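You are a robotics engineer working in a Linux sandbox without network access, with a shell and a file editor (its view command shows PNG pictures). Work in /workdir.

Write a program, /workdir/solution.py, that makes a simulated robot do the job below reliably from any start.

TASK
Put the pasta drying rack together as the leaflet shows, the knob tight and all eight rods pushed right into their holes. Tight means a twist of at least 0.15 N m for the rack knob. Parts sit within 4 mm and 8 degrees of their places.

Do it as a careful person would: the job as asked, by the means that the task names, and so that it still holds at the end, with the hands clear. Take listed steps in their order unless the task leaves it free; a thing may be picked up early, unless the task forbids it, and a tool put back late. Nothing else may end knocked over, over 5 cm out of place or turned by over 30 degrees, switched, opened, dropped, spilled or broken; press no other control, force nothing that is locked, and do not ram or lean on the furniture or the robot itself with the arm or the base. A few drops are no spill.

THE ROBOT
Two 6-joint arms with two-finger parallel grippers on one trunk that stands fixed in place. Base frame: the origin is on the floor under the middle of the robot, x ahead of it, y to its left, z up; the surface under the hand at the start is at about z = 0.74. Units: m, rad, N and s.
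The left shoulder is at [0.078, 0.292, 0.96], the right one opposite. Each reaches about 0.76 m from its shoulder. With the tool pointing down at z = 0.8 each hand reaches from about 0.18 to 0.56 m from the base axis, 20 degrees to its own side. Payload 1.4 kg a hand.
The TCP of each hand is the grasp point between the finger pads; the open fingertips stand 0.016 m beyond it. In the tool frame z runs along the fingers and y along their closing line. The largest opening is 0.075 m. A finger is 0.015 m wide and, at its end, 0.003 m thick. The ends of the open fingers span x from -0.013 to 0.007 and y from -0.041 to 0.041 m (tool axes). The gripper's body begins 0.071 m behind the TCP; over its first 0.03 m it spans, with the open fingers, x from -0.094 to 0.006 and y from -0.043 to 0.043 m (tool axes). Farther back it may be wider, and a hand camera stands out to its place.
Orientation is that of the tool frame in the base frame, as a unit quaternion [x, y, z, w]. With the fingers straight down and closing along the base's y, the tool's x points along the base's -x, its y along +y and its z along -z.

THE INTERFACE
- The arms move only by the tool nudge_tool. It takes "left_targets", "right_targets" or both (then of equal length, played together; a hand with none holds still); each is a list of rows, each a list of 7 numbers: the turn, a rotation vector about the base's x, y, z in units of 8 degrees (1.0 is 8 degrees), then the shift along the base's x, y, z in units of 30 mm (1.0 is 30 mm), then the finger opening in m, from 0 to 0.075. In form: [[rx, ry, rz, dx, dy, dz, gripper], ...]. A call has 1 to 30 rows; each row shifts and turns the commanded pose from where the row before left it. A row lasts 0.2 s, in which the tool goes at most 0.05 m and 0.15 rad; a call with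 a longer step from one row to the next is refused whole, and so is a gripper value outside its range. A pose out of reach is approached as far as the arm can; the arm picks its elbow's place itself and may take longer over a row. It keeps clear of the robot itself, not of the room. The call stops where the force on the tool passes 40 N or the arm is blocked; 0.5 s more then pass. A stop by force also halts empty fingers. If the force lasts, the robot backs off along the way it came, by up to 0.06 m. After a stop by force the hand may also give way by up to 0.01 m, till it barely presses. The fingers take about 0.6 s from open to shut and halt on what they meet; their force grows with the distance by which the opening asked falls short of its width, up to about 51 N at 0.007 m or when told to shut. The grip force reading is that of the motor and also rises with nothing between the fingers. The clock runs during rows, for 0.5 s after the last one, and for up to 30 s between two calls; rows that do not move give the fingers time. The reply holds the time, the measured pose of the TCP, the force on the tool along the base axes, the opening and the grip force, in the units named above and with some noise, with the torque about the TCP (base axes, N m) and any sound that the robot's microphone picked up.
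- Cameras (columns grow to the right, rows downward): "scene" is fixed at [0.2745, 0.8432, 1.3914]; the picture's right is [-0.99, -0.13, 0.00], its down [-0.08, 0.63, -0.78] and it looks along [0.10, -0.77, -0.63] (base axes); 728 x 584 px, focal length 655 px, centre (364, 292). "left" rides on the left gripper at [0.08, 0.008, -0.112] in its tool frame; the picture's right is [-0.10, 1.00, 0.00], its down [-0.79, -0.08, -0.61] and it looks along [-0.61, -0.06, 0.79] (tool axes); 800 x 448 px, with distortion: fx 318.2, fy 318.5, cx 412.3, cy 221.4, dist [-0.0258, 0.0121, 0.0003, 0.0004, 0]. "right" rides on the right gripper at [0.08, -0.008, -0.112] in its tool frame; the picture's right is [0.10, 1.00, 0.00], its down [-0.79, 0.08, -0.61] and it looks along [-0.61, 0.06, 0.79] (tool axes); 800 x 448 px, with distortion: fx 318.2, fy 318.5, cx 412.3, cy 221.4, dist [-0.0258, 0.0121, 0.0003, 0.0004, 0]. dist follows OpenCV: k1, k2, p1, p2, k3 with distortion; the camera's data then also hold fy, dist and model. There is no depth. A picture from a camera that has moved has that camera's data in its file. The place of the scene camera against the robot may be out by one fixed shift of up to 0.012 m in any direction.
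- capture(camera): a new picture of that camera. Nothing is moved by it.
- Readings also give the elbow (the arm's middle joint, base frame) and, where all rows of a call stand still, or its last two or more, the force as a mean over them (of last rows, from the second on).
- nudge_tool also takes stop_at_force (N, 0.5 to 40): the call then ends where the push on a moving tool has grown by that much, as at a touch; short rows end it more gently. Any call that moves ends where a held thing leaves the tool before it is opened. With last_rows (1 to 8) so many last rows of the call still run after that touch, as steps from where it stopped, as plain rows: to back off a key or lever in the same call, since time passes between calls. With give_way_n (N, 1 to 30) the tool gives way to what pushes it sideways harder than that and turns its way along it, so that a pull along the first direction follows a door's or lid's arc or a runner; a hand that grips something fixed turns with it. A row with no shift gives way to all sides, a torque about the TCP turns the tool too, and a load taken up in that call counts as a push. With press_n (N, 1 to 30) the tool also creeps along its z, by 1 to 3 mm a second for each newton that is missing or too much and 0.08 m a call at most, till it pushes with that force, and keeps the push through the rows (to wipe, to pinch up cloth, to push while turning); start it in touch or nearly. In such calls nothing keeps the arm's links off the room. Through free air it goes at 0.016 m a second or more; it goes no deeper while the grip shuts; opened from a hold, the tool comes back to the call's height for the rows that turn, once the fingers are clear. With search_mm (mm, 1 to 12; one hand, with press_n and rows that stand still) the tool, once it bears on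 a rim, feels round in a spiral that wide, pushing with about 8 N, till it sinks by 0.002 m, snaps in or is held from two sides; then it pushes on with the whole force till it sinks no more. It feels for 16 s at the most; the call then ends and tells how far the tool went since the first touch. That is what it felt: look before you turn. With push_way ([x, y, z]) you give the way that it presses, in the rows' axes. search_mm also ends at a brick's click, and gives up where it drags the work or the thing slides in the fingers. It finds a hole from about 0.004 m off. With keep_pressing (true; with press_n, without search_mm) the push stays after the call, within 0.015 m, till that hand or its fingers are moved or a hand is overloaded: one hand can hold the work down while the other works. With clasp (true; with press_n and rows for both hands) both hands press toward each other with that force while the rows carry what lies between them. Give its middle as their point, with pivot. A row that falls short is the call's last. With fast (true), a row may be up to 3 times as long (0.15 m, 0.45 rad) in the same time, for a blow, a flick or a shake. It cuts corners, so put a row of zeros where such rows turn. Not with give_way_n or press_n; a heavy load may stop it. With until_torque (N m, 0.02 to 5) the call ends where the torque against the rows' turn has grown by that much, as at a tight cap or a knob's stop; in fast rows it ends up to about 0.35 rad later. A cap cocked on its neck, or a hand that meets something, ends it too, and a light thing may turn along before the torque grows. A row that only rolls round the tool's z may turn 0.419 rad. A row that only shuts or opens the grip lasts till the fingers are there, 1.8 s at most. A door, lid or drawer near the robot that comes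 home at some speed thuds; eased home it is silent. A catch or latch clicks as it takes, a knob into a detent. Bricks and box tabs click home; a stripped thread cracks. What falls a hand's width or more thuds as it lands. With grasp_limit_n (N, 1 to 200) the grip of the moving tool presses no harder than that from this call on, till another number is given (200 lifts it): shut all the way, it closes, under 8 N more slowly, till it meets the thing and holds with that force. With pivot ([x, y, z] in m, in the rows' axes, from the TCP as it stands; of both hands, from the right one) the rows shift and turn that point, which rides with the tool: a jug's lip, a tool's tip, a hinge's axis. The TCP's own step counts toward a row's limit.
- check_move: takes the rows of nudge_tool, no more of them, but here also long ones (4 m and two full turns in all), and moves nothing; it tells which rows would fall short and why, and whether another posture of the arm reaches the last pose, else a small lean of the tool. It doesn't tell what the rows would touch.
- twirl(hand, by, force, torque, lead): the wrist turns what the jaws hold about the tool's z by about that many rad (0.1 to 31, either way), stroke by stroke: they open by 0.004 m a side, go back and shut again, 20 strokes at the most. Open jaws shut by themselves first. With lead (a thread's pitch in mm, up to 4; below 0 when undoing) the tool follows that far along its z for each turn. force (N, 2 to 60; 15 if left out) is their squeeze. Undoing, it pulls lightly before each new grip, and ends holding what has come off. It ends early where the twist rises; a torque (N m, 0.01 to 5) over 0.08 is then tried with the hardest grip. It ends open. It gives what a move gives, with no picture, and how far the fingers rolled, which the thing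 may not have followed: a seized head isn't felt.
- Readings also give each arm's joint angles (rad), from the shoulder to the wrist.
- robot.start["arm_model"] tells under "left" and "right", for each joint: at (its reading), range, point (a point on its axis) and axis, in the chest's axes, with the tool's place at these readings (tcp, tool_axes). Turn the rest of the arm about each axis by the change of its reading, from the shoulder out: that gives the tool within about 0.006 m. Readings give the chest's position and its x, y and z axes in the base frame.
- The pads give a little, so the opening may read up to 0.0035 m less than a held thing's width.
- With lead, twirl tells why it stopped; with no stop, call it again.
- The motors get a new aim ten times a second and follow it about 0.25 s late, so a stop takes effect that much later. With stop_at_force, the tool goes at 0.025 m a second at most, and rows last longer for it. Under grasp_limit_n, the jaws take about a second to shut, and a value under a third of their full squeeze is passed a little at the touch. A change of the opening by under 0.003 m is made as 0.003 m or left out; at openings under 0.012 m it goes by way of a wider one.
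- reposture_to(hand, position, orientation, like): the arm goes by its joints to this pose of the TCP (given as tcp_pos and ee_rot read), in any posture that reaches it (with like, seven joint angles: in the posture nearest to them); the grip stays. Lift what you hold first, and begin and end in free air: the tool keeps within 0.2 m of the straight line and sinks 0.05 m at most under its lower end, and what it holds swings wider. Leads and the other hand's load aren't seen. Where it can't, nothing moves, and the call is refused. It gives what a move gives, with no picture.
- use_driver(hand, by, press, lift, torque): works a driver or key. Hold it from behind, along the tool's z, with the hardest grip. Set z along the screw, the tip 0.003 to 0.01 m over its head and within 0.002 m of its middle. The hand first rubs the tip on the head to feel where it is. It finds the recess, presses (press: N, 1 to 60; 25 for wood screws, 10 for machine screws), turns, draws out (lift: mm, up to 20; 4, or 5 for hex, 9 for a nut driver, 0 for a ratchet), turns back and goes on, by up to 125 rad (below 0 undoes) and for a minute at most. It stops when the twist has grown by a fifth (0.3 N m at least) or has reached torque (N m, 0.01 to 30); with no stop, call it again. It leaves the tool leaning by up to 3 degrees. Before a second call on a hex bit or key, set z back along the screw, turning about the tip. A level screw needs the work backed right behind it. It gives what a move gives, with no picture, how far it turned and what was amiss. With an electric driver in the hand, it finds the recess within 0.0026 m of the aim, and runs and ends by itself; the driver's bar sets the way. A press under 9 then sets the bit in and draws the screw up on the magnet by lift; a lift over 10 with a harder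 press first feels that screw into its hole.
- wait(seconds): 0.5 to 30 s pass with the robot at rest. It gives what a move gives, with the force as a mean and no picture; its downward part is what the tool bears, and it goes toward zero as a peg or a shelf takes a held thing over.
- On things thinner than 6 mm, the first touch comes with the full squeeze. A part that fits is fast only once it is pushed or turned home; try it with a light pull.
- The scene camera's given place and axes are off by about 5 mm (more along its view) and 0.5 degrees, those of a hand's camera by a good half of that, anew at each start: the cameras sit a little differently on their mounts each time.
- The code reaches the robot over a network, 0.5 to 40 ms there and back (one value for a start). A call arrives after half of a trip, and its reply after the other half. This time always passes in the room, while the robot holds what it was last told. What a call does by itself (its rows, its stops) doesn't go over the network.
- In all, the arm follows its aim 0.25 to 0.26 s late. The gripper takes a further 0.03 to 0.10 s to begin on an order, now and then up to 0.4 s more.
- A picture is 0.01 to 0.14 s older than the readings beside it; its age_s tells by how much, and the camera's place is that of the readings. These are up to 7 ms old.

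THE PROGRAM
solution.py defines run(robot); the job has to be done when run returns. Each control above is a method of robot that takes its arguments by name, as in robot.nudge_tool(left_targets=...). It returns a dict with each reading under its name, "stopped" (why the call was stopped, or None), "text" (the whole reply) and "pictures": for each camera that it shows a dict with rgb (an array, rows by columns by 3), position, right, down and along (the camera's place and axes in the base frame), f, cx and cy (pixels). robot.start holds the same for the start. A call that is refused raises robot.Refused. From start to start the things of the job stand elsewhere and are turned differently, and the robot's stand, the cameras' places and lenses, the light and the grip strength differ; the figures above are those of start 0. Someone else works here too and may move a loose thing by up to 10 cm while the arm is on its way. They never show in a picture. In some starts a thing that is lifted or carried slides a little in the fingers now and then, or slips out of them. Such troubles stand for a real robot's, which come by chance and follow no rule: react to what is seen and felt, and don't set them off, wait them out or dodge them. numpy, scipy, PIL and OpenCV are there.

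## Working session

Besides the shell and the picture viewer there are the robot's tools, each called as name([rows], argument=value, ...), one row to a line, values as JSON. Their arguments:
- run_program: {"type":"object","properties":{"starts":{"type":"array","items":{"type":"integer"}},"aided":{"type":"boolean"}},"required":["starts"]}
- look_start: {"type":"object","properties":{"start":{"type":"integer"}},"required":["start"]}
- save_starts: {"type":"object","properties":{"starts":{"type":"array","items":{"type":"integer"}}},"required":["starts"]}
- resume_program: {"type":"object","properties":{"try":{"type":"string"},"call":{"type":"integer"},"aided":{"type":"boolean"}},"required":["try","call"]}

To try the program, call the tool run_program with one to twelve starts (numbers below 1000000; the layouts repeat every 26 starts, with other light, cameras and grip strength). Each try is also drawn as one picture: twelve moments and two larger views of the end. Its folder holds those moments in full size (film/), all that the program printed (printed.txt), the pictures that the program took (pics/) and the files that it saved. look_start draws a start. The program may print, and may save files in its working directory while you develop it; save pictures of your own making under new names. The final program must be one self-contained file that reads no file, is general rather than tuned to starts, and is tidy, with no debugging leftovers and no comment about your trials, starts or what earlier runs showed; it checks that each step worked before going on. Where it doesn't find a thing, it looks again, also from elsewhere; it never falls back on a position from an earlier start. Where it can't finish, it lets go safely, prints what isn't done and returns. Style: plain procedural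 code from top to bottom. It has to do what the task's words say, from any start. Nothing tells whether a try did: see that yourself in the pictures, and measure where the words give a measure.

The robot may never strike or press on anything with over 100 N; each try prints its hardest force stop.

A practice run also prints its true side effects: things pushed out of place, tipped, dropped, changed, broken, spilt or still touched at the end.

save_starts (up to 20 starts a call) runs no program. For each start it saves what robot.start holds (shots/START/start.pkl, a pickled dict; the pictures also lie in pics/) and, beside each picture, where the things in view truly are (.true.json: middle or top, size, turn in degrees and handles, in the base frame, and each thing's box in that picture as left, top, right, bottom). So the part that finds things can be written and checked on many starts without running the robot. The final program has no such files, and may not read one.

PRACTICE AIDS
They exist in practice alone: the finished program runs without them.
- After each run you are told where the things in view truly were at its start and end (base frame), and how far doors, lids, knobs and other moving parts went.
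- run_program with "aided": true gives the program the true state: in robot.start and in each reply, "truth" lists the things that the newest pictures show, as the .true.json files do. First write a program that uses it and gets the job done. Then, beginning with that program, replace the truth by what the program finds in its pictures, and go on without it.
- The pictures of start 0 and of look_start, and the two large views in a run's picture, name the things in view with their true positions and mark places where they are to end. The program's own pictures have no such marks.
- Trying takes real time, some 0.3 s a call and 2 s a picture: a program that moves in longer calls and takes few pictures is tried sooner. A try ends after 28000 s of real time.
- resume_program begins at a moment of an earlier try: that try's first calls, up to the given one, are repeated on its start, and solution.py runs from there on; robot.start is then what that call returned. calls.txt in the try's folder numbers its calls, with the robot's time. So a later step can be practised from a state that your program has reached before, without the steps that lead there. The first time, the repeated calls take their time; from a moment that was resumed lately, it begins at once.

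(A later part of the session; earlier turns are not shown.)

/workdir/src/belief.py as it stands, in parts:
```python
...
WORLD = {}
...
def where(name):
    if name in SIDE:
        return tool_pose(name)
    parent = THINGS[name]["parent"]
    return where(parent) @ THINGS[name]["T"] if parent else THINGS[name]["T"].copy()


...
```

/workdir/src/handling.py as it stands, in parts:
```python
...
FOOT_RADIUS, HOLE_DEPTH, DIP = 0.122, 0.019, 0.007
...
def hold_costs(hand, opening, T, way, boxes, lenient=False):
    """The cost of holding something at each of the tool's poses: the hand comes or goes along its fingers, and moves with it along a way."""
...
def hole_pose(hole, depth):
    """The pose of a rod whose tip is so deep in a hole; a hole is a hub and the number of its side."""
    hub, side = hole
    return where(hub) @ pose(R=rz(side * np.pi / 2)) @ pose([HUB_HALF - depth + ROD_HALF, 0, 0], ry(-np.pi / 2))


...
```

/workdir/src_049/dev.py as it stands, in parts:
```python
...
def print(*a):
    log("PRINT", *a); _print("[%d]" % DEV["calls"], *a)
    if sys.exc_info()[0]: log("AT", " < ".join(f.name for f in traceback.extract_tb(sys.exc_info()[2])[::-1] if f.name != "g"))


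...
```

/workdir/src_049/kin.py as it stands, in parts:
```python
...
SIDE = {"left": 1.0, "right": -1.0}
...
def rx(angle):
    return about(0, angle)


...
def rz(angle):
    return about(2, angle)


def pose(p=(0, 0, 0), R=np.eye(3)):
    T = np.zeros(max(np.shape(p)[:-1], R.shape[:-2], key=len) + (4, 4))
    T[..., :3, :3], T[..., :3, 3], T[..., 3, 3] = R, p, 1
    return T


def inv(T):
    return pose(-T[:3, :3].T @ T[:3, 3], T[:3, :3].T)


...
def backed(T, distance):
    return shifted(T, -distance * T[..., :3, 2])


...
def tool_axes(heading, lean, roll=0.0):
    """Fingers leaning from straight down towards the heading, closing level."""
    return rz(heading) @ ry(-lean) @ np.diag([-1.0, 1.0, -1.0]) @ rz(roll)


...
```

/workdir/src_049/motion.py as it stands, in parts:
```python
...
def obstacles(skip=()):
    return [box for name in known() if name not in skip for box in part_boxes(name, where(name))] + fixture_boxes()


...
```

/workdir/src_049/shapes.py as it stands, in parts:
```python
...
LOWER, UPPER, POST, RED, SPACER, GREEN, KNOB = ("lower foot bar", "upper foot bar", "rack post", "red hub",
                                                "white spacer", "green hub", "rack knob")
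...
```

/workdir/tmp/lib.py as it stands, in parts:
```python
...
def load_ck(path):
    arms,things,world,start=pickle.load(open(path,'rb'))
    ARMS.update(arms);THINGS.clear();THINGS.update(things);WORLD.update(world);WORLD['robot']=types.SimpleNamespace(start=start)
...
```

```bash
cd /workdir && cat src/belief.py
```

```text
# ---------------------------------------------------------------- what is known: one Kalman filter for arms, cameras and parts

STIFFNESS = np.array([80.0, 80.0, 80.0, 10.0, 10.0, 10.0])
# An arm's error figures: each joint's offset, flex, play, backlash and slack; then its trim, its stand and its camera's mount.
OFFSET, SLACK, TRIM, STAND, MOUNT = slice(0, 6), slice(24, 30), slice(30, 33), slice(33, 39), slice(39, 45)
SLACK_SIZE = np.array([0.8, 0.5, 0.5, 1.1, 1.1, 1.1]) * 1e-3
ARM_ERRORS = 1e-3 * np.concatenate([np.zeros(6), [0, 0.8, 0.5, 7, 7, 0], [0, 0, 0, 1, 2, 0], [-2.5, -0.4, -0.1, -0.1, -0.6, -0.5], np.zeros(21)])
ARM_DOUBT = 1e-3 * np.concatenate([[15, 15, 15, 55, 50, 50], [0.5, 0.7, 1, 5, 6, 3], [0, 0, 0, 1.5, 1.5, 1], [1.2, 0.4, 0.3, 0.5, 0.5, 0.5],
                                   1e3 * SLACK_SIZE, [5, 5, 5], [2.5, 2.5, 2.5, 12, 12, 5], [2.5, 2.5, 4.5, 6, 6, 6]])
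LINK_CENTRES = np.array([[0, 1, 0, 0, 0, 0], [0, 0.5, 0.5, 0, 0, 0], [0, 0, 0.5, 0.5, 0, 0], [0, 0, 0, 0.3, 0.7, 0], [0, 0, 0, 0, 1, 0], [0, 0, 0, 0, 1, 0]])
LINK_WEIGHTS = np.triu(np.tile(9.81 * np.array([0, 1.24, 0.85, 0.46, 0.35, 0.55]), (6, 1)))
NAMES = ["scene"] + list(SHAPES)
SLOT = {hand: slice(45 * i, 45 * i + 45) for i, hand in enumerate(SIDE)}
SLOT.update({name: slice(90 + 6 * i, 96 + 6 * i) for i, name in enumerate(NAMES)})
SIZE = 90 + 6 * len(NAMES)

ARMS = {}
THINGS = {}
WORLD = {}


def moved(T, twist):
    return T @ pose(twist[:3], turn(twist[3:]))


def skew(v):
    return np.array([[0, -v[2], v[1]], [v[2], 0, -v[0]], [-v[1], v[0], 0]])


def adjoint(T):
    A = np.zeros((6, 6))
    A[:3, :3] = A[3:, 3:] = T[:3, :3]
    A[:3, 3:] = skew(T[:3, 3]) @ T[:3, :3]
    return A


def arm_doubt(hand):
    """The covariance of an arm's error figures; its trim about cancels what the others do to the fingertips over the table."""
    T = pose([0.38, 0.2 * SIDE[hand], 0.85], tool_axes(-0.3 * SIDE[hand], 0))
    A = np.eye(45)
    A[TRIM, OFFSET] = -jacobian(hand, solve_arm(hand, T)[0])[:3]
    A[TRIM, STAND][:, 3:] = skew(T[:3, 3] - arm_base(hand))
    return A @ np.diag(ARM_DOUBT ** 2) @ A.T


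def error_terms(hand, q):
    """The matrix that turns an arm's error figures into the difference between true and read joint angles.

    The trim is a fixed shift of the TCP that the joints make up, which takes much of them where the elbow is nearly straight."""
    points, axes, T = chain(hand, q)
    centres = LINK_CENTRES @ points + np.array([0, 0, 0, 0, 0.03, 0.09])[:, None] * T[..., None, :3, 2]
    torque = cross(LINK_WEIGHTS @ centres - LINK_WEIGHTS.sum(1)[:, None] * points, axes)[..., 2] + ARMS[hand]["load"]
    J = np.concatenate([cross(axes, T[..., None, :3, 3] - points), axes], -1)
    one = np.ones_like(torque)
    terms = [np.eye(6) * d[..., None] for d in (one, torque - [0, 9, 4.2, 0, 0, 0], np.tanh(torque / 0.06), one * ARMS[hand]["way"], one)]
    return np.concatenate(terms + [np.linalg.solve(J @ J.swapaxes(-1, -2) + 1e-4 * np.eye(6), J[..., :3])], -1)


def true_joints(hand, q=None):
    q = ARMS[hand]["q"] if q is None else q
    return q + error_terms(hand, q) @ ARMS[hand]["errors"][:33]


def readings_for(hand, true):
    """The joint readings that go with true joint angles."""
    q = true = np.asarray(true)
    for _ in range(25):
        miss = true - true_joints(hand, q)
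        q = np.maximum(q + miss, [-9, -9, STRAIGHT + 0.25, -9, -9, -9])
        if np.abs(miss).max() < 2e-4:
            break
    return q


def stand_pose(hand):
    return moved(pose(arm_base(hand)), ARMS[hand]["errors"][STAND]) @ pose(-arm_base(hand))


def tool_state(hand):
    """The true pose of the tool, and its twist in the base frame for each figure of the filter."""
    q, stand = ARMS[hand]["q"], stand_pose(hand)
    terms = error_terms(hand, q)
    points, axes, T = chain(hand, q + terms @ ARMS[hand]["errors"][:33])
    J = np.zeros((6, SIZE))
    J[:, SLOT[hand]][:, :33] = adjoint(stand) @ np.vstack([cross(points, axes).T, axes.T]) @ terms
    J[:, SLOT[hand]][:, STAND] = adjoint(pose(arm_base(hand)))
    return stand @ T, J


def tool_pose(hand):
    return stand_pose(hand) @ forward(hand, true_joints(hand))


def joints_for(hand, T):
    """The true joint angles for poses of the tool, and the room left to the limits of these and of their readings."""
    true, room = solve_arm(hand, inv(stand_pose(hand)) @ T)
    inward = np.maximum(0.0, rz(-SIDE[hand] * true[..., 0])[..., 0] @ -ARMS[hand]["errors"][TRIM]) / 0.129
    read_bend = np.maximum(0.3, 1.24 * np.sqrt(inward))
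    spare = true[..., 2] - STRAIGHT - read_bend - inward / read_bend
    room = np.array(np.minimum(np.where(room < 0, room, limit_room(true)), 0.04 + np.minimum(spare, 0.25 * spare)))
    close = (room > 0) & (limit_room(true) < 0.35)
    room[close] = np.minimum(room[close], limit_room(2 * true[close] - true_joints(hand, true[close])))
    return true, room


def state(name):
    """The pose of a hand or a thing, and its twist in the base frame for each figure of the filter."""
    if name in SIDE:
        return tool_state(name)
    thing = THINGS[name]
    T, J = state(thing["parent"]) if thing["parent"] else (np.eye(4), np.zeros((6, SIZE)))
    T = T @ thing["T"]
    J[:, SLOT[name]] += adjoint(T)
    return T, J


def where(name):
    if name in SIDE:
        return tool_pose(name)
    parent = THINGS[name]["parent"]
    return where(parent) @ THINGS[name]["T"] if parent else THINGS[name]["T"].copy()


def mount_pose(hand):
    return moved(ARMS[hand]["mount"], ARMS[hand]["errors"][MOUNT])


def camera_state(pic):
    if pic["camera"] == "scene":
        return state("scene")
    hand = pic["camera"]
    T, J = tool_state(hand)
    T = T @ mount_pose(hand)
    J[:, SLOT[hand]][:, MOUNT] += adjoint(T)
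    return T, J


def known():
    return [name for name in SHAPES if name in THINGS]


def missing():
    return [name for name in SHAPES if name not in THINGS]


def carrier(name):
    """The hand that carries a thing, or None."""
    while name and name not in SIDE:
        name = THINGS[name]["parent"]
    return name


def loosen(name, doubt, frame=None):
    """Adds doubt about a thing's pose: three shifts and three turns in a frame, or about its middle along the base's axes."""
    T = where(name)
    A = adjoint(inv(T) @ (pose(T[:3, 3]) if frame is None else frame))
    WORLD["P"][SLOT[name], SLOT[name]] += A @ np.diag(np.square(doubt)) @ A.T


def put(name, T, doubt, parent=None):
    """Starts afresh on a thing, at the pose T in its parent's frame."""
    THINGS[name] = {"T": T.copy(), "parent": parent}
    WORLD["P"][SLOT[name], :] = WORLD["P"][:, SLOT[name]] = 0
    loosen(name, doubt)


def hand_over(name, parent):
    """From now on the thing moves with another parent; what is known about it is kept."""
    T, J = state(name)
    base, K = state(parent) if parent else (np.eye(4), 0)
    A, P = adjoint(inv(T)) @ (J - K), WORLD["P"]
    rows = A @ P
    P[SLOT[name], :], P[:, SLOT[name]] = rows, rows.T
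    P[SLOT[name], SLOT[name]] = rows @ A.T
    THINGS[name] = {"T": inv(base) @ T, "parent": parent}


def relabel(name, T):
    """Gives a part the pose T, in which it looks the same as before."""
    S = inv(where(name)) @ T
    A, P = adjoint(inv(S)), WORLD["P"]
    THINGS[name]["T"] = THINGS[name]["T"] @ S
    P[SLOT[name], :] = A @ P[SLOT[name], :]
    P[:, SLOT[name]] = P[:, SLOT[name]] @ A.T


def forget(name):
    """A part is no longer where it was, and neither is anything that sat on it."""
    for child in [child for child in known() if THINGS[child]["parent"] == name]:
        forget(child)
    del THINGS[name]
    WORLD["rack"] = [part for part in WORLD["rack"] if part != name]
    WORLD["holes"] = {hole: rod for hole, rod in WORLD["holes"].items() if rod != name}
    WORLD["home"] = WORLD["home"] & set(WORLD["holes"])
    WORLD["tight"] = WORLD["tight"] and name != KNOB


def snapshot():
    return {hand: ARMS[hand]["errors"] for hand in SIDE}, {name: thing["T"] for name, thing in THINGS.items()}


def restore(saved, change=np.zeros(SIZE)):
    for hand, errors in saved[0].items():
        ARMS[hand]["errors"] = errors + change[SLOT[hand]]
    for name, T in saved[1].items():
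        THINGS[name]["T"] = moved(T, change[SLOT[name]])


def note_joints(hand, q):
    """Takes in new joint readings; the part of the arm's error that follows no rule fades as the joints move."""
    arm, P = ARMS[hand], WORLD["P"]
    step = q - arm["q"]
    arm["way"] = np.clip(arm["way"] + step / 0.003, -1, 1)
    arm["q"] = q
    keep = np.exp(-np.abs(step).sum() / 1.2)
    index = np.arange(SIZE)[SLOT[hand]][SLACK]
    arm["errors"] = arm["errors"].copy()
    arm["errors"][SLACK] *= keep
    P[index, :] *= keep
    P[:, index] *= keep
    P[index, index] += (1 - keep ** 2) * SLACK_SIZE ** 2


def develop(pic, camera):
    """Adds the smoothed picture and its colour maps; colours are judged against the table's, as this camera sees it."""
    pic = dict(pic, camera=camera)
    tint = tints(pic["rgb"])
    C = camera_state(pic)[0]
    grid = np.array([(x, y, TABLE) for x in np.arange(0.38, 0.64, 0.01) for y in np.arange(-0.5, 0.5, 0.01)])
    P = apply(inv(C), grid)
    uv = project(pic, P)
    seen = in_frame(pic, P, uv)
    solids, balls = screens(pic, C, [])
    seen[seen] = ~(behind_solids(P[seen], solids, 0.004) | behind_balls(P[seen], balls))
    if seen.sum() > 150:
        values = lookup(tint, uv[seen][None])[0]
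        values = values[values[:, 0] < np.percentile(values[:, 0], 30) + 0.05]
        WORLD["table tint"].setdefault(camera, []).append(np.median(values, 0))
    table_tints = WORLD["table tint"].get(camera, [np.array([-0.2, 0.0, 4.5])])
    pic["smooth"] = cv2.GaussianBlur(pic["rgb"].astype(np.float32), (0, 0), 0.6)
    pic["maps"] = colour_maps(tint - np.median(table_tints, 0))
    return pic


def screens(pic, C, names):
    """The convex bodies and balls, in the camera's frame, that can hide things: the robot and the named parts."""
    solids, balls = [TRUNK_SOLID[None] @ C], []
    for hand in SIDE:
        solids.append(gripper_solids(round(ARMS[hand]["width"], 3)) @ inv(tool_pose(hand)) @ C)
        if hand != pic["camera"]:
            centres, radii = arm_balls(hand, [true_joints(hand)], 0.0)
            radii = radii + (pic["camera"] == "scene") * np.where(radii > 0.04, 0.035, 0.012)
            balls.append(np.column_stack([apply(inv(C), centres[0]), radii])[FINGER_BALLS:])
    solids += [SHAPES[name]["solids"] @ inv(where(name)) @ C for name in names]
    return np.vstack(solids), np.vstack(balls)


def view_of(pic, names):
    """The visible edge samples of the named things, as they are believed to lie."""
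    C = camera_state(pic)[0]
    solids, balls = screens(pic, C, [])
    poses = {name: inv(C) @ where(name) for name in THINGS if name in SHAPES}
    bodies = {name: SHAPES[name]["solids"] @ inv(T) for name, T in poses.items()}
    found = {}
    for name in names:
        sight = unit(poses[name][:3, 3])
        near = [bodies[n] for n, T in poses.items() if n != name and np.linalg.norm(np.cross(T[:3, 3], sight)) < 0.28]
        S = edge_samples(pic, SHAPES[name], poses[name], np.vstack([solids] + near), balls)
        if S["weight"].sum() > 5:
            found[name] = S
    return found


def relative_state(pic, names):
    """The things' poses in the camera's frame, and their own twists for each figure of the filter."""
    C, K = camera_state(pic)
    states = [state(name) for name in names]
    return [inv(C) @ T for T, _ in states], np.vstack([adjoint(inv(T)) @ (J - K) for T, J in states])


def picture_doubt(pic, name, T):
    """What one picture cannot tell of a thing's pose T in the camera's frame, however many edges it shows."""
    sight = T[:3, 3] @ T[:3, :3] * (0.03 if carrier(name) == pic["camera"] else 0.012 if name == KNOB else 0.004)
    return block_diag(np.eye(3) * (7e-4 * max(T[2, 3], 0.15)) ** 2 + np.outer(sight, sight), np.eye(3) * 0.002 ** 2)


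def fit_picture(pic, names):
    """Bends the belief until the named things' edges lie on the picture's.

    Returns how well each thing agrees (0 to 1) and the covariance that would follow."""
    saved, P = snapshot(), WORLD["P"]
    change, shrink = np.zeros(SIZE), 1.0
    names = list(view_of(pic, names))
    if not names:
        return {}, P
    count = len(names)
    poses, A = relative_state(pic, names)
    floor = block_diag(*[picture_doubt(pic, name, T) for name, T in zip(names, poses)])
    first = A @ P @ A.T
    own = np.zeros(6 * count)
    for _ in range(9):
        views = view_of(pic, names)
        poses, A = relative_state(pic, names)
        prior = A @ P @ A.T + floor
        start = A @ change + own
        twist = own.copy()
        widest = 0.0
        for i, name in enumerate(names):
            if name in views:
                S, k = views[name], slice(6 * i, 6 * i + 6)
                J = edge_rows(pic, S, poses[i])[1]
                S["spread"] = np.clip(shrink * np.minimum(1.5 * np.sqrt(np.abs(((J @ first[k, k]) * J).sum(1))) + 1, 24), 0.8, None)
                widest = max(widest, S["spread"].max())
                find_edges(pic, SHAPES[name]["colour"], S, int(2 * S["spread"].max() + 2))
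        for _ in range(3):
            H, pull = np.zeros((6 * count, 6 * count)), np.zeros(6 * count)
            for i, name in enumerate(names):
                if name in views:
                    S, k = views[name], slice(6 * i, 6 * i + 6)
                    now, S["J"] = edge_rows(pic, S, moved(poses[i], twist[k]))
                    gap, S["trust"] = match_edges(S, now, S["spread"])
                    w = S["trust"] * S["weight"] / S["spread"] ** 2 * np.where(S["rim"], 1, np.minimum(1, 2 / S["spread"]))
                    H[k, k], pull[k] = S["J"].T @ (S["J"] * w[:, None]), S["J"].T @ (w * gap)
            gain = np.linalg.inv(np.eye(6 * count) + H @ prior)
            force = gain @ (pull + H @ (start + twist - own))
            twist = prior @ force - start + own
        change, own = P @ A.T @ force, floor @ force
        restore(saved, change)
        if widest < 0.81:
            break
        shrink *= 0.6
    AP = A @ P
    after = P - AP.T @ gain @ H @ AP
    return {name: agreement(S) for name, S in views.items()}, (after + after.T) / 2


def agreement(S):
    """The share of a thing's edges that were found, with an eye on the direction in which the fewest were."""
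    found = np.minimum(1, S["trust"] / np.where(S["rim"], 0.45, 0.3))
    weight = S["weight"] * np.where(S["rim"], 1, 0.5)
    n = S["normal"]
    spare = 1.5 * np.eye(2)
    least = eigh(n.T @ (n * (weight * found)[:, None]) + 0.7 * spare, n.T @ (n * weight[:, None]) + spare, eigvals_only=True)[0]
    return float(np.sqrt(max(least, 0) * (weight @ found) / weight.sum()))


def measure(pic, names, need=0.62):
    """Updates the belief from the things that the picture agrees with, and returns each one's agreement.

    One that does not agree at first is tried again by itself, once the others have set the camera right."""
    saved, scores = snapshot(), {}
    while names:
        now, P = fit_picture(pic, names)
        scores.update(now)
        names = [name for name in now if now[name] >= need]
        if len(names) == len(now):
            WORLD["P"] = P
            break
        restore(saved)
    for name in [name for name in scores if names and name not in names]:
        saved = snapshot()
        now, P = fit_picture(pic, [name])
        scores[name] = now.get(name, 0.0)
        if scores[name] >= need:
            WORLD["P"] = P
        else:
            restore(saved)
    return scores


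def take_in(A, miss, doubt):
    """Updates the belief from a plain measurement: A times the filter's figures lies off by miss."""
    P = WORLD["P"]
    gain = np.linalg.solve(A @ P @ A.T + np.diag(np.square(doubt)), A @ P).T
    restore(snapshot(), gain @ miss)
    P = P - gain @ A @ P
    WORLD["P"] = (P + P.T) / 2


def measure_arc(pic, name, centre, axis, inside, outside):
    """Updates the belief from the upper half of a circle, as wide as a rod, that parts two of the picture's maps on a thing."""
    (T,), A = relative_state(pic, [name])
    side, angles = unit(np.cross(axis, UP)), np.linspace(-1.75, 1.75, 21)[:, None]
    spokes = np.cos(angles) * np.cross(side, axis) + np.sin(angles) * side
    inner, outer = (project(pic, apply(T @ inv(where(name)), centre + radius * spokes)) for radius in (0.0041, 0.0059))
    shifts = np.mgrid[-7:7.1:0.25, -7:7.1:0.25].reshape(2, -1).T
    merit = (lookup(inside, inner + shifts[:, None]) * lookup(outside, outer + shifts[:, None])).mean(1)
    if merit.max() > 0.17:
        weights = np.maximum(merit - 0.75 * merit.max(), 0)
        spread, ways = eigh(np.cov(shifts.T, aweights=weights, bias=True))
        X = np.tile(apply(inv(where(name)), centre + 0.003 * spokes[10]), (2, 1))
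        J = edge_rows(pic, {"X": X, "uv": project(pic, apply(T, X)), "normal": ways.T}, T)[1]
        take_in(J @ A, np.average(shifts, 0, weights) @ ways, np.sqrt(spread + (0.15 / merit.max()) ** 2))


def aim_camera(pic, names):
    """Turns a hand camera's believed pose until the named parts lie on patches of their colours."""
    C, J = camera_state(pic)
    A = adjoint(inv(C)) @ J
    spread, centre = A @ WORLD["P"] @ A.T, np.zeros(6)
    solids, balls = screens(pic, C, [])
    points = {}
    for name in names:
        P = apply(inv(C) @ where(name), SHAPES[name]["balls"][:, :3])
        P = P[in_frame(pic, P, project(pic, P), -30) & ~behind_solids(P, solids, 0.004) & ~behind_balls(P, balls)]
        if len(P):
            points[name] = P
    if len(points) < 2:
        return
    inverse, chance = np.linalg.inv(spread), np.random.default_rng(0)
    for blur, count in ((5, 4000), (3, 1500), (2, 1000), (1.5, 1000)):
        twists = chance.multivariate_normal(centre, spread, count)
        turns = Rotation.from_rotvec(twists[:, 3:]).as_matrix()
        soft = {colour: cv2.GaussianBlur(pic["maps"][colour], (0, 0), blur) for colour in {SHAPES[n]["colour"] for n in points}}
        merit = -0.03 * ((twists @ inverse) * twists).sum(1)
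        for name, P in points.items():
            P = (P - twists[:, None, :3]) @ turns
            uv = project(pic, P)
            merit += np.where(in_frame(pic, P, uv, 0), lookup(soft[SHAPES[name]["colour"]], uv), 0.3).mean(1)
        best = twists[np.argsort(-merit)[:30]]
        centre, spread = best[:8].mean(0), np.cov(best.T) + 0.05 * spread
    take_in(A[3:], centre[3:] + np.cross(unit(np.vstack(list(points.values())).mean(0)), centre[:3]) / 0.5, [0.012, 0.012, 0.03])


# ---------------------------------------------------------------- the robot's body

TRUNK_BOXES = [(pose([0.05, 0, 0.83]), np.array([0.125, 0.44, 0.032])), (pose([-0.03, 0, 1.3]), np.array([0.04, 0.04, 0.5])),
               (pose([0.06, 0.3, 0.92]), np.array([0.05, 0.055, 0.08])), (pose([0.06, -0.3, 0.92]), np.array([0.05, 0.055, 0.08]))]
TRUNK_SOLID = solid([(x, y, z) for x in (-0.075, 0.18) for y in (-0.445, 0.445) for z in (0.79, 0.862)])
FINGER = np.array([(-0.002, 0.002, 0.013, 0.003), (0.003, 0.002, 0.012, 0.003), (0.002, 0.003, 0.003, 0.004), (-0.01, 0.003, 0.002, 0.004),
                   (0.001, 0.005, -0.012, 0.006), (-0.018, 0.005, -0.012, 0.006), (-0.002, 0.009, -0.032, 0.01), (-0.028, 0.009, -0.032, 0.01),
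                   (-0.007, 0.015, -0.057, 0.015), (-0.033, 0.015, -0.057, 0.015), (-0.058, 0.015, -0.06, 0.015)])
FINGER_BALLS, NO_BALLS = 2 * len(FINGER), np.zeros((0, 4))
PALM = np.array([(x, y, -0.085, 0.019) for x in (-0.011, -0.044, -0.077) for y in (-0.027, 0, 0.027)]
                + [(-0.044, 0, -0.125, 0.036), (-0.044, 0, -0.166, 0.038), (0.0, 0, -0.125, 0.011), (0.02, 0, -0.122, 0.011),
                   (0.04, 0, -0.12, 0.011), (0.06, 0, -0.118, 0.011), (0.082, 0, -0.115, 0.023)])


def hand_balls(width):
    return np.vstack([FINGER * [1, s, 1, 1] + [0, s * width / 2, 0, 0] for s in (-1, 1)] + [PALM])


def arm_balls(hand, Q, width, extra=NO_BALLS):
    """Balls that cover the arm, and extra ones in the tool frame, for each row of joint angles: centres and radii."""
    local = np.vstack([hand_balls(width), extra])
    points, axes, T = chain(hand, Q)
    bulge, (shoulder, elbow, wrist, knuckle) = SIDE[hand] * axes[:, 4], points[:, 1:5].swapaxes(0, 1)
    links = [knuckle + 0.055 * bulge, (wrist + knuckle) / 2 + 0.04 * bulge, wrist]
    links += [elbow + (wrist - elbow) * f for f in (0.8, 0.6, 0.4, 0.2, 0)] + [shoulder + (elbow - shoulder) * f for f in (0.8, 0.6, 0.4)]
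    centres = np.concatenate([local[:, :3] @ T[:, :3, :3].swapaxes(1, 2) + T[:, None, :3, 3], np.stack(links, 1)], 1)
    radii = np.concatenate([local[:, 3], [0.038, 0.036, 0.042, 0.04, 0.042, 0.045, 0.055, 0.055, 0.048, 0.04, 0.038]])
    return apply(stand_pose(hand), centres), radii
```

```bash
cd /workdir && sed -n '/^def compare/,$p' src/looking.py; sed -n '/^FINGER_BALLS\|^PALM\|^def hand_balls\|^def tool_axes\|^LOW\|^HIGH/,+7p' src/*.py | head -70; for d in runs/04[6-9]* runs/050*; do [ -f $d/log.txt ] && echo -n "$(basename $d):$(grep -o '^\[[0-9]* .*INSPECT' $d/log.txt | head -1 | cut -d' ' -f1) "; done
```

```text
def compare(pic, names, others=3):
    """Measures the named things in a picture, with a few near them that steady the camera's pose; returns how well they agree."""
    eye = camera_state(pic)[0][:3, 3]
    rest = sorted(view_of(pic, [name for name in known() if name not in names]), key=lambda name: np.linalg.norm(where(name)[:3, 3] - eye))
    scores = measure(pic, list(names) + rest[:others], AGREES)
    return [scores.get(name, 0.0) for name in names]


def look(camera, names):
    return compare(picture(camera), names)


def viewing_pose(hand, point, heading, lean, distance, angle):
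    """The tool's pose from which its camera sees a point at a distance, so many degrees off the fingers' direction."""
    R = tool_axes(heading, np.radians(lean))
    sight = np.array([-np.sin(np.radians(angle)), 0, np.cos(np.radians(angle))])
    return pose(point - R @ (ARMS[hand]["mount"][:3, 3] + distance * sight), R)


def seen_from(hand, q, names, point):
    """How much of the named things' edges near a point the hand's camera would see from these joint angles."""
    now, ARMS[hand]["q"] = ARMS[hand]["q"], readings_for(hand, q)
    views = view_of(dict(WORLD["robot"].start["pictures"][hand], camera=hand), names)
    ARMS[hand]["q"] = now
    return [views[name]["weight"] @ np.exp(-np.linalg.norm(apply(where(name), views[name]["X"]) - point, axis=1) / 0.08)
            if name in views else 0.0 for name in names]


def watch(hand, names, point, coming=(), anew=False):
    """Takes a hand to where its camera has a good view of the named things near a point, across the other camera's view or, anew, its own.

    The other arm may yet go to the joint angles in coming."""
    tilts = (25, 40, 55) if point[2] < TABLE + 0.1 else (55, 70)
    views = list(product((0, 25, -25, 50, -50, 75, -75), tilts, (0.2, 0.24, 0.3, 0.38)))
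    poses = np.array([viewing_pose(hand, point, bearing(hand, point) + np.radians(swing), lean, distance, 17) for swing, lean, distance in views])
    Q, room = joints_for(hand, poses)
    gap = gaps(hand, Q, OPEN, obstacles(carried(hand)), load_balls(hand), [true_joints(OTHER[hand]), *coming])
    other_sight = unit(camera_state({"camera": hand if anew else OTHER[hand]})[0][:3, 3] - point)
    options = []
    for i in np.flatnonzero((room > 0.08) & (gap > 0.02)):
        repeat = abs(unit(apply(poses[i], ARMS[hand]["mount"][:3, 3]) - point) @ other_sight)
        options.append((4 * views[i][2] + (5 if anew else 1.5) * repeat + 0.25 * np.abs(Q[i] - ARMS[hand]["q"]).max(), i))
    if not options:
        raise Setback("the %s hand finds no place to look from" % hand)
    best = min((cost - np.log(np.add(seen_from(hand, Q[i], names, point), 1)).sum(), i) for cost, i in sorted(options)[:25])[1]
    ARMS[hand]["opening"] = ARMS[hand]["opening"] if carried(hand) else OPEN
    travel(hand, poses[best])
FINGER_BALLS, NO_BALLS = 2 * len(FINGER), np.zeros((0, 4))
PALM = np.array([(x, y, -0.085, 0.019) for x in (-0.011, -0.044, -0.077) for y in (-0.027, 0, 0.027)]
                + [(-0.044, 0, -0.125, 0.036), (-0.044, 0, -0.166, 0.038), (0.0, 0, -0.125, 0.011), (0.02, 0, -0.122, 0.011),
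                   (0.04, 0, -0.12, 0.011), (0.06, 0, -0.118, 0.011), (0.082, 0, -0.115, 0.023)])


def hand_balls(width):
    return np.vstack([FINGER * [1, s, 1, 1] + [0, s * width / 2, 0, 0] for s in (-1, 1)] + [PALM])
def tool_axes(heading, lean, roll=0.0):
    """Fingers leaning from straight down towards the heading, closing level."""
    return rz(heading) @ ry(-lean) @ np.diag([-1.0, 1.0, -1.0]) @ rz(roll)


# ---------------------------------------------------------------- the arms

LOW = np.array([-2.583, -1.535, 0.035, -1.535, 0.035, -2.059])
HIGH = np.array([3.019, 2.059, 3.054, 1.535, 3.106, 2.059])
UPPER_ARM, FOREARM, WRIST, HAND, HAND_OFFSET = 0.264, np.array([0.245, 0.06]), 0.074, 0.1663, 0.044
STRAIGHT = np.arctan2(FOREARM[1], FOREARM[0])
FLANGE = np.array([[0.0, 0, 1], [0, 1, 0], [-1, 0, 0]])


def arm_base(hand):
    return np.array([0.06, 0.3 * SIDE[hand], 0.96])
LOWER, UPPER, POST, RED, SPACER, GREEN, KNOB = ("lower foot bar", "upper foot bar", "rack post", "red hub",
                                                "white spacer", "green hub", "rack knob")
RODS = ["drying rod %d" % (i + 1) for i in range(8)]
SHAPES = {LOWER: bar_shape(True), UPPER: bar_shape(False), POST: post_shape(), RED: hub_shape("red", 0.0083),
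          SPACER: spacer_shape(), GREEN: hub_shape("green", 0.0059), KNOB: knob_shape(), **dict.fromkeys(RODS, rod_shape())}


# ---------------------------------------------------------------- the foot, the post and what goes on it
046_start10: 046_start11: 046_start12: 046_start14: 046_start16: 046_start17: 046_start18: 046_start39: 046_start4: 046_start5: 046_start6: 046_start9: 047_start26:[660 047_start27:[591 047_start28: 047_start29:[549 047_start35:[740 047_start48:[568 047_start49:[579 047_start50: 047_start51:[585 047_start57:[587 047_start59:[991 047_start71:[611 048_start108:[557 048_start110:[555 048_start112:[622 048_start114:[592 048_start115:[644 048_start116:[564 048_start117:[632 048_start118:[557 048_start26:[585 048_start28: 048_start50:[611 048_start59:[577 049_start119:[658 049_start120:[565 049_start121:[619 049_start122:[578 049_start124:[573 049_start125:[573 049_start131:[639 049_start132:[568 049_start133:[578 049_start135:[633 049_start139:[682 049_start149:[625 050_start139:[630 
```

```bash
cd /workdir && cat tmp/lib.py; cat tmp/ed.py; cat tmp/dry.py | head -90; cat src/x5.py src/x6.py; ls runs/049_start120/ck | tail -8; tail -12 runs/049_start120/log.txt | cut -c1-260
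```

```text
import pickle,json,time,sys,types
for f in ('head','kin','shapes','vision','belief','finding','motion','looking','handling','task'): exec(compile(open(f'/workdir/src/{f}.py').read(),f,'exec'))
np.set_printoptions(precision=3,suppress=True,linewidth=200)
def true_pose(t):
    y=np.radians(t['yaw'])
    if t['name']=='rack post': R=rz(y)@rx(-np.pi/2)
    elif t['name']=='drying rod': R=rz(y)@ry(np.pi/2)
    else: R=rz(y)
    return pose(t['centre'],R)
def draw(pic,Ss,sc=1):
    im=cv2.resize(pic['rgb'],None,fx=sc,fy=sc,interpolation=cv2.INTER_CUBIC)
    for S in Ss:
        for i,(u,v) in enumerate(S['uv']):
            cv2.circle(im,(int(round(((u+.5)*sc-.5)*4)),int(round(((v+.5)*sc-.5)*4))),3,(0,255,255),-1,cv2.LINE_AA,2)
    return im
def save(f,im): cv2.imwrite('/workdir/tmp/'+f,im[...,::-1])
def load_truth(s):
    st=pickle.load(open(f'/workdir/shots/{s}/start.pkl','rb'));begin(types.SimpleNamespace(start=st))
    TR={}
    for c in('scene','left','right'):
        for t in json.load(open(f'/workdir/shots/{s}/pics/000_{c}.true.json'))['things']: TR[(t['name'],tuple(t['centre']))]=t
    for t in TR.values():
        if t['name'] in SHAPES: enter(t['name'],true_pose(t))
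    for side in (1,-1):
        rods=[t for t in TR.values() if t['name']=='drying rod' and t['centre'][1]*side>0]
        assert len(rods)==4
        rest=pose([*np.mean([t['centre'] for t in rods],0)[:2],TABLE],rz(np.radians(rods[0]['yaw'])))
        for rod,o in zip(RODS[4*len(WORLD['rests']):],ROD_ROW): enter(rod,rest@pose([0,o,ROD_ON_REST],ry(np.pi/2)))
        WORLD['rests'].append(rest)
    return st,TR
def load_ck(path):
    arms,things,world,start=pickle.load(open(path,'rb'))
    ARMS.update(arms);THINGS.clear();THINGS.update(things);WORLD.update(world);WORLD['robot']=types.SimpleNamespace(start=start)
def load_pic(f):
    p=json.load(open(f+'.json')); p['rgb']=cv2.imread(f+'.png')[...,::-1].copy()
    return develop(p,f.split('_')[-1])
def free_fit(p,camera,C0=None,doubt=(.006,.02)):
    """true camera pose for a picture with things fixed"""
    saved=snapshot(); P=WORLD['P']; 
    if C0 is not None:
        M=inv(ARMS[camera]['mount'])@inv(tool_pose(camera))@C0
        e=ARMS[camera]['errors'].copy(); e[MOUNT]=np.concatenate([M[:3,3],turn_vector(M)]); ARMS[camera]['errors']=e
    pic=develop(p,camera); i=np.arange(SIZE)[SLOT[camera]][MOUNT]
    for k in range(2):
        WORLD['P']=np.zeros((SIZE,SIZE)); WORLD['P'][i,i]=np.array([doubt[0]]*3+[doubt[1]]*3)**2
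        sc,_=fit_picture(pic,[n for n in THINGS if n in SHAPES and n not in RODS])
    C=camera_state(pic)[0]; restore(saved); WORLD['P']=P
    return C,sc
def pic_of(run,call):
    import glob
    caps=[int(l.split()[0]) for l in open('/workdir/runs/%s/calls.txt'%run) if l.strip().endswith('capture')]
    files=[f for f in sorted(glob.glob('/workdir/runs/%s/pics/*.png'%run),key=lambda f:int(f.split('/')[-1].split('_')[0])) if '/000_' not in f]
    return load_pic(files[caps.index(call)-len(caps)][:-4])
import os; os.chdir('/workdir/src')
def sub(f,a,b):
    s=open(f).read(); assert a in s,(f,a); open(f,'w').write(s.replace(a,b,1))
def between(f,a,b,new):
    s=open(f).read(); i=s.index(a); j=s.index(b,i) if b else len(s); open(f,'w').write(s[:i]+new+s[j:])
import sys
exec(open('/workdir/tmp/topview.py').read())
exec(compile(open('/workdir/src/task.py').read(),'task','exec'))
SHORT = {LOWER: "LO", UPPER: "UP", POST: "PO", RED: "RE", SPACER: "SP", GREEN: "GR", KNOB: "KN", **{r: "r%d" % (i + 1) for i, r in enumerate(RODS)}}
M={}
def follow(paths, free=True, pushes=None, fingers_first=False, **options):
    for h,Q in paths.items():
        ARMS[h]['q']=readings_for(h,np.asarray(Q)[-1])
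        if ARMS[h]['opening']>0: ARMS[h]['width']=ARMS[h]['opening']
    M['rows']+=max(len(Q) for Q in paths.values())+2.5; M['calls']+=1
    stop=None
    if 'until_torque' in options:
        M['strokes']+=1; THINGS[KNOB]['T']=SEAT[KNOB][1].copy(); stop='torque' if M['strokes']>1 and options['until_torque']<.6 else None
    if pushes and all(np.linalg.norm(p)>5 for p in pushes.values()):
        for h in paths:
            r=carried(h)[0]; ARMS[h]['q']=readings_for(h,reached(h,tool_for(r,nearest_turn(r,hole_pose(WORLD['pair'][h],.019)))))
    return {'stopped':stop,'left_moment':[0,0,.4*bool(stop)],'right_moment':[0,0,.4*bool(stop)]}
def play(aims,**o):
    for h in aims: ARMS[h]['width']=ARMS[h]['opening']
def pull_on(h): return np.zeros(6)
def grip(h,o):
    ARMS[h]['opening']=o; M['rows']+=6; M['calls']+=1
    ARMS[h]['width']=o or WIDTH[min(known(),key=lambda n:box_distance(tool_pose(h)[:3,3],part_boxes(n,where(n))))]-.001
def picture(c): M['pics']+=1; return {'camera':c}
def compare(pic,names,others=3): return [1.0]*len(names)
def take_stock(pic): pass
def search_missing(*a): pass
def relocate_rack(*a): return True
def survey(): pass
def sight_tip(*a): return 1.0
def seen_from(hand,q,names,point): return [1]*len(names)
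def traced(f,fmt):
    def g(*a,**k):
        r=f(*a,**k); M['log'].append(fmt(r,*a)); return r
    return g
_draw=draw_in
def draw_in(name,hand,G,pinch,way):
    T=where(name); R=(T@G)[:3,:3]; _draw(name,hand,G,pinch,way); sink=way[2]; way=way*[1,1,0]
    c=(T@G@pose([0,0,.015]))[:3,3]*[1,1,0]; d=T[:3,3]*[1,1,0]-c
    for i in range(20):
        c2=c+way/20; a=0
        if not pinch and np.linalg.norm(d)>.005: a=np.cross(d,-way/20)[2]/(d@d+(.07 if name in(LOWER,UPPER) else .022)**2)
        T=swung(shifted(T,way/20),c2,a); d=rz(a)@d; c=c2
    enter(name,T); M['log'].append('DRAW(%s,%s,%s,lean%.0f,tilt%.0f,%.0f)'%(SHORT[name],hand[0],'pinch%.0f'%(1e3*np.linalg.norm(G[:2,3])) if pinch else 'hole' if sink else 'hook',np.degrees(np.arccos(-R[2,2])),np.degrees(np.arcsin(R[2,1])),1e3*np.linalg.norm(way)))
_pick=pick
def pick(name,job):
    c=plan_transfer(name,job); _pick(name,job); M['log'].append('%s%s%.1f'%(SHORT[name],c[1][0],c[0]))
set_down=traced(set_down,lambda r,n,T:'>')
turn_rack=traced(turn_rack,lambda r,a:'turn%.0f'%np.degrees(a))
push_pair=traced(push_pair,lambda r:'=')
tighten=traced(tighten,lambda r:'T')
_lay=lay_lower_bar
def lay_lower_bar(): _lay(); M['im']=top(M['title'])
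_print=print
def print(*a): M['log'].append('['+' '.join(map(str,a))+']')
class Refused(Exception): pass
def dry(s,seed):
    load_layout(s,seed); WORLD['robot'].Refused=Refused
    M.update(rows=0,calls=0,pics=0,strokes=0,log=[],title=str(s),im=None); t0=time.time()
    work(WORLD['robot'])
    _print(s,seed,'site',WORLD['site'][:2,3],'%.0fs sim%.0f calls%d pics%d'%(time.time()-t0,M['rows']*.2,M['calls'],M['pics']),' '.join(M['log']).replace('[The rack is together, its knob tight and its eight rods home.]','OK'),flush=True)
    return M['im'] if M['im'] is not None else top(str(s))
if __name__=='__main__':
    seed=None if sys.argv[1]=='n' else int(sys.argv[1])
    ims=[dry(int(s),seed) for s in sys.argv[2:]]
    sheet(ims,4,'dry%s.png'%sys.argv[2],.5)

X5 = {"n": 0, "off": np.zeros(3)}
class Again(Exception): pass
_let_go, _over_seat, _fit_on, _gets_past = let_go, over_seat, fit_on, gets_past
def over_seat(name, height): return shifted(_over_seat(name, height), X5["off"] * (name == POST))
def gets_past(name, rim):
    c = DEV["calls"]; r = _gets_past(name, rim); log("PAST", SHORT[name], X5["n"], (X5["off"] * 1e3).round(1), rim, r, DEV["calls"] - c, "calls"); return r
def let_go(name, parent=None):
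    if name == POST and "UPPER" and UPPER in WORLD["rack"] and off_seat(POST)[0] < 0.02 and X5["n"] < 3:
        log("DOWN", round(1e3 * off_seat(POST)[1], 1)); raise Again()
    _let_go(name, parent)
def fit_on(name):
    try: _fit_on(name)
    except Again:
        hand = carrier(name); go_straight(hand, _over_seat(name, 0.045), 0.2, False)
        X5["n"] += 1; a = np.random.uniform(0, 6.28); X5["off"] = (0.0008 + 0.0004 * X5["n"]) * np.array([np.cos(a), np.sin(a), 0]) * (X5["n"] < 3)
        shake_rack(0.004, 0.003)
    if POST in WORLD["rack"]: raise Abort()

_survey = survey
def survey():
    try: _survey()
    finally:
        checkpoint(); log("RESTS", [show(r) for r in WORLD["rests"]], {SHORT[n]: show(where(n)) for n in known()})
        for n in known(): _print(SHORT[n], (1e3 * where(n)[:3, 3]).round(0), end=" ")
        _print("missing", missing(), "calls", DEV["calls"]); raise Abort()
550_m.pkl
563_m.pkl
564.pkl
564_m.pkl
565_m.pkl
568_m.pkl
571_m.pkl
572.pkl
[563 819s|2098]   see left r1 0.84/1.4 RE 0.95/0.5 GR 0.85/0.9 PO 0.79/0.5 KN 0.85/0.6 r7 0.74/0.7 r8 0.84/1.3 | 
[564 819s|2100]   see right r5 0.79/1.6 RE 0.85/0.7 GR 0.82/0.9 PO 0.82/0.5 KN 0.86/1.1 r4 0.77/0.6 r3 0.75/1.0 | 
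[564 819s|2100]   check_rods r4 18.4 off 4.0 | r8 18.4 off 4.2 | r3 18.4 off 3.7 | r7 18.3 off 3.9 | r2 18.9 off 3.9 | r6 18.5 off 3.0 | r1 18.5 off 4.1 | r5 18.5 off 3.4
[564 819s|2100] STEP
[565 819s|2102]   see scene LO 0.95/0.2 UP 0.98/0.2 PO 0.82/0.1 RE 0.92/0.1 GR 0.94/0.1 r1 0.92/0.4 r2 0.90/0.2 r4 0.81/0.1 r6 0.81/0.1 r7 0.76/0.1 r8 0.83/0.1 | 
[565 819s|2102]   see scene  | 
[565 819s|2102] INSPECT
[568 827s|2111]   see left r1 0.88/2.1 r2 0.36/1.0 r3 0.68/2.8 r4 0.78/2.2 r5 0.93/1.4 r6 0.87/3.6 r7 0.83/1.2 r8 0.94/1.9 RE 0.92/0.9 GR 0.88/1.0 PO 0.84/0.9 KN 0.83/0.7 SP 0.72/0.9 | 
[571 836s|2120]   see right r1 0.87/0.7 r2 0.72/1.7 r3 0.92/0.6 r4 0.76/0.2 r5 0.83/0.4 r6 0.84/1.9 r7 0.85/1.4 r8 0.84/2.5 RE 0.89/0.3 GR 0.83/0.4 PO 0.83/0.3 KN 0.89/0.5 SP 0.75/0.4 | 
[571 836s|2120]   check_rods r4 18.3 off 3.8 | r8 17.3 off 4.6 | r3 18.2 off 4.3 | r7 18.6 off 3.9 | r2 19.1 off 4.4 | r6 18.5 off 4.8 | r1 19.2 off 3.8 | r5 18.8 off 3.7
[571 836s|2120] PRINT The rack is together, its knob tight and its eight rods home.
[572 840s|2123] END
```

```bash
cd /workdir && cat > tmp/comb1.py <<'EOF'
exec(open('/workdir/tmp/lib.py').read())
for ck in sys.argv[1:]:
    load_ck('/workdir/runs/'+ck)
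    print(ck,where(RED)[:3,3])
    for hole,rod in sorted(WORLD['holes'].items()):
        T=hole_pose(hole,HOLE_DEPTH); out=-T[:3,2]; az=np.arctan2(out[1],out[0])
        print(' ',hole[0][:3],'az %4.0f'%np.degrees(az),'lat %.1f'%(1e3*(inv(T)@where(rod))[1,3]),end=' | ')
        for hand in SIDE:
            opts=list(product((0.03,0.045,0.06),(0,np.pi),np.radians(range(-50,71,10)),np.radians((0,12,-12,25,-25))))
            P=[]
            for along,flip,lean,roll in opts:
                point=where(rod)[:3,3]+along*out
                R=rz(az+np.pi+flip)@rx(roll)@tool_axes(0,lean)
                P.append(backed(pose(point,R),0.006))
            P=np.array(P)
            c=hold_costs(hand,0.034,P,np.zeros(3),obstacles([rod]))
            txt=[]
            for f in (0,np.pi):
                m=np.array([o[1]==f for o in opts]); cc=np.where(m,c+8*np.array([o[3] for o in opts])**2,np.inf); i=cc.argmin()
                txt.append('%3d ok, %.1f a%.0f l%3.0f r%3.0f'%(np.isfinite(cc).sum(),cc[i],1e3*opts[i][0],np.degrees(opts[i][2]),np.degrees(opts[i][3])) if np.isfinite(cc[i]) else '  - '+' '*21)
            print(hand[0],' / '.join(txt),end=' | ')
        print()
EOF
OMP_NUM_THREADS=1 python3 tmp/comb1.py 049_start120/ck/572.pkl 049_start124/ck/$(ls runs/049_start124/ck | tail -1) 049_start133/ck/$(ls runs/049_start133/ck | tail -1); sed -n '/^def choose_site/,/^def /p' src/task.py; for d in runs/04[789]*; do grep -h choose_site $d/log.txt | head -1 | cut -c1-90; done | awk '{print $4,$5,$6,$7}' | sort | tr '\n' ';'
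```

```text
049_start120/ck/572.pkl [0.364 0.006 0.93 ]
  gre az   90 lat 0.5 | l  63 ok, 0.3 a30 l 40 r  0 /  46 ok, 0.3 a30 l-40 r  0 | r   -                       /   3 ok, 2.0 a30 l 20 r-25 | 
  gre az -180 lat 2.7 | l  57 ok, 0.2 a30 l 40 r  0 /  29 ok, 0.2 a30 l-30 r  0 | r  57 ok, 0.2 a30 l 40 r  0 /  35 ok, 0.2 a30 l-30 r  0 | 
  gre az  -90 lat -0.1 | l   -                       /   3 ok, 2.0 a30 l 20 r 25 | r  73 ok, 0.2 a30 l 40 r  0 /  48 ok, 0.2 a45 l-30 r  0 | 
  gre az    0 lat -0.3 | l   -                       /   3 ok, 2.2 a30 l 20 r-25 | r   -                       /   3 ok, 2.0 a30 l 20 r 25 | 
  red az  135 lat -0.0 | l  80 ok, 0.0 a30 l 50 r  0 /   -                       | r   3 ok, 0.8 a45 l 10 r 12 /  18 ok, 0.6 a45 l  0 r-12 | 
  red az -135 lat -0.9 | l   4 ok, 0.7 a60 l 10 r-12 /  18 ok, 0.6 a45 l  0 r 12 | r  80 ok, 0.0 a30 l 50 r  0 /   -                       | 
  red az  -45 lat -1.8 | l   -                       /   -                       | r   4 ok, 0.6 a45 l 10 r-12 /  18 ok, 0.6 a45 l  0 r 12 | 
  red az   45 lat -0.7 | l   3 ok, 0.7 a45 l 10 r 12 /  16 ok, 0.7 a45 l  0 r-12 | r   -                       /   -                       | 
049_start124/ck/580.pkl [0.424 0.006 0.93 ]
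  gre az   91 lat -0.2 | l  64 ok, 0.3 a30 l 50 r  0 /  48 ok, 0.2 a30 l-40 r  0 | r   -                       /   1 ok, 2.6 a30 l 20 r-25 | 
  gre az -179 lat 1.4 | l  82 ok, 0.2 a30 l 30 r  0 /  36 ok, 0.4 a60 l-40 r  0 | r  85 ok, 0.1 a45 l 30 r  0 /  29 ok, 0.5 a60 l-40 r  0 | 
  gre az  -89 lat -0.5 | l   -                       /   2 ok, 2.3 a30 l 20 r 25 | r  62 ok, 0.4 a30 l 50 r  0 /  47 ok, 0.3 a30 l-40 r  0 | 
  gre az    1 lat -0.8 | l   -                       /   -                       | r   -                       /   -                       | 
  red az   46 lat 0.3 | l   1 ok, 2.0 a45 l 10 r 12 /  11 ok, 1.9 a30 l  0 r-25 | r   -                       /   -                       | 
  red az  136 lat 1.3 | l  96 ok, 0.0 a45 l 50 r  0 /   -                       | r   9 ok, 0.7 a45 l 10 r 12 /  20 ok, 0.7 a45 l  0 r-12 | 
  red az -134 lat -2.4 | l   5 ok, 0.6 a60 l 10 r-12 /  20 ok, 0.7 a45 l  0 r 12 | r  93 ok, 0.0 a45 l 50 r  0 /   -                       | 
  red az  -44 lat -2.6 | l   -                       /   -                       | r   -                       /  10 ok, 1.9 a30 l  0 r 25 | 
049_start133/ck/585.pkl [0.423 0.025 0.93 ]
  gre az   90 lat -0.9 | l  59 ok, 0.5 a30 l 50 r  0 /  47 ok, 0.3 a30 l-40 r  0 | r   -                       /   -                       | 
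  gre az -180 lat -0.6 | l  88 ok, 0.1 a45 l 30 r  0 /  30 ok, 0.5 a60 l-40 r  0 | r  81 ok, 0.2 a30 l 40 r  0 /  20 ok, 0.7 a60 l-50 r  0 | 
  gre az  -90 lat -1.3 | l   -                       /   3 ok, 2.1 a30 l 20 r 25 | r  67 ok, 0.3 a30 l 40 r  0 /  47 ok, 0.2 a30 l-30 r  0 | 
  gre az    0 lat 1.7 | l   -                       /   1 ok, 5.1 a30 l 20 r-25 | r   -                       /   -                       | 
  red az  135 lat 2.1 | l  93 ok, 0.0 a30 l 50 r  0 /   -                       | r   3 ok, 1.2 a60 l 10 r 12 /  16 ok, 1.5 a45 l  0 r-12 | 
  red az -135 lat -2.5 | l   9 ok, 0.6 a45 l 10 r-12 /  25 ok, 0.6 a45 l  0 r 12 | r  93 ok, 0.0 a60 l 50 r  0 /   -                       | 
  red az  -45 lat -2.2 | l   -                       /   -                       | r   -                       /  10 ok, 1.9 a30 l  0 r 25 | 
  red az   45 lat 0.8 | l   1 ok, 2.5 a45 l 10 r 12 /  10 ok, 1.9 a60 l 10 r-25 | r   -                       /   -                       | 
def choose_site():
    """Picks the rack's place: within easy reach of both arms, with room to turn, and with few parts to clear away."""
    options, lower_bar = [], where(LOWER)[:3, 3]
    for x, y, yaw in product(np.arange(0.36, 0.56, 0.01), np.arange(-0.12, 0.121, 0.01), (np.pi / 4, -np.pi / 4)):
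        WORLD["site"] = pose([x, y, TABLE + 0.014], rz(yaw))
        room = min(box_distance(WORLD["site"][:3, 3], fixture_boxes(), 0.2) - 0.02, x - WORLD["table"][0] + 0.005) - FOOT_RADIUS
        cost = ((x - 0.41) / 0.05) ** 2 + (y / 0.045) ** 2 + 250 * max(-room, 0) + np.linalg.norm(lower_bar - WORLD["site"][:3, 3])
        options.append((cost + 0.7 * len(blockers()), WORLD["site"]))
    WORLD["site"] = min(options, key=lambda option: option[0])[1]


def out_of_reach_later():
[380. -0. 754.] [;[390. -10. 754.] [;[390. -10. 754.] [;[400. -0. 754.] [;[410. -0. 754.] [;[410. -0. 754.] [;[410. -0. 754.] [;[410. -0. 754.] [;[410. -0. 754.] [;[410. -0. 754.] [;[410. -0. 754.] [;[410. -0. 754.] [;[410. -0. 754.] [;[410. -0. 754.] [;[410. -0. 754.] [;[410. -0. 754.] [;[410. -0. 754.] [;[410. -0. 754.] [;[410. -0. 754.] [;[410. 30. 754.] [;[420. -0. 754.] [;[420. -0. 754.] [;[420. -0. 754.] [;[420. -0. 754.] [;[420. -0. 754.] [;[420. -0. 754.] [;[420. -0. 754.] [;[420. -0. 754.] [;[430. -0. 754.] [;[430. -20. 754.] [;[430. -20. 754.] [;[430. -30. 754.] [;[430. 10. 754.] [;[430. 10. 754.] [;[450. -10. 754.] [;[470. -0. 754.] [;
```

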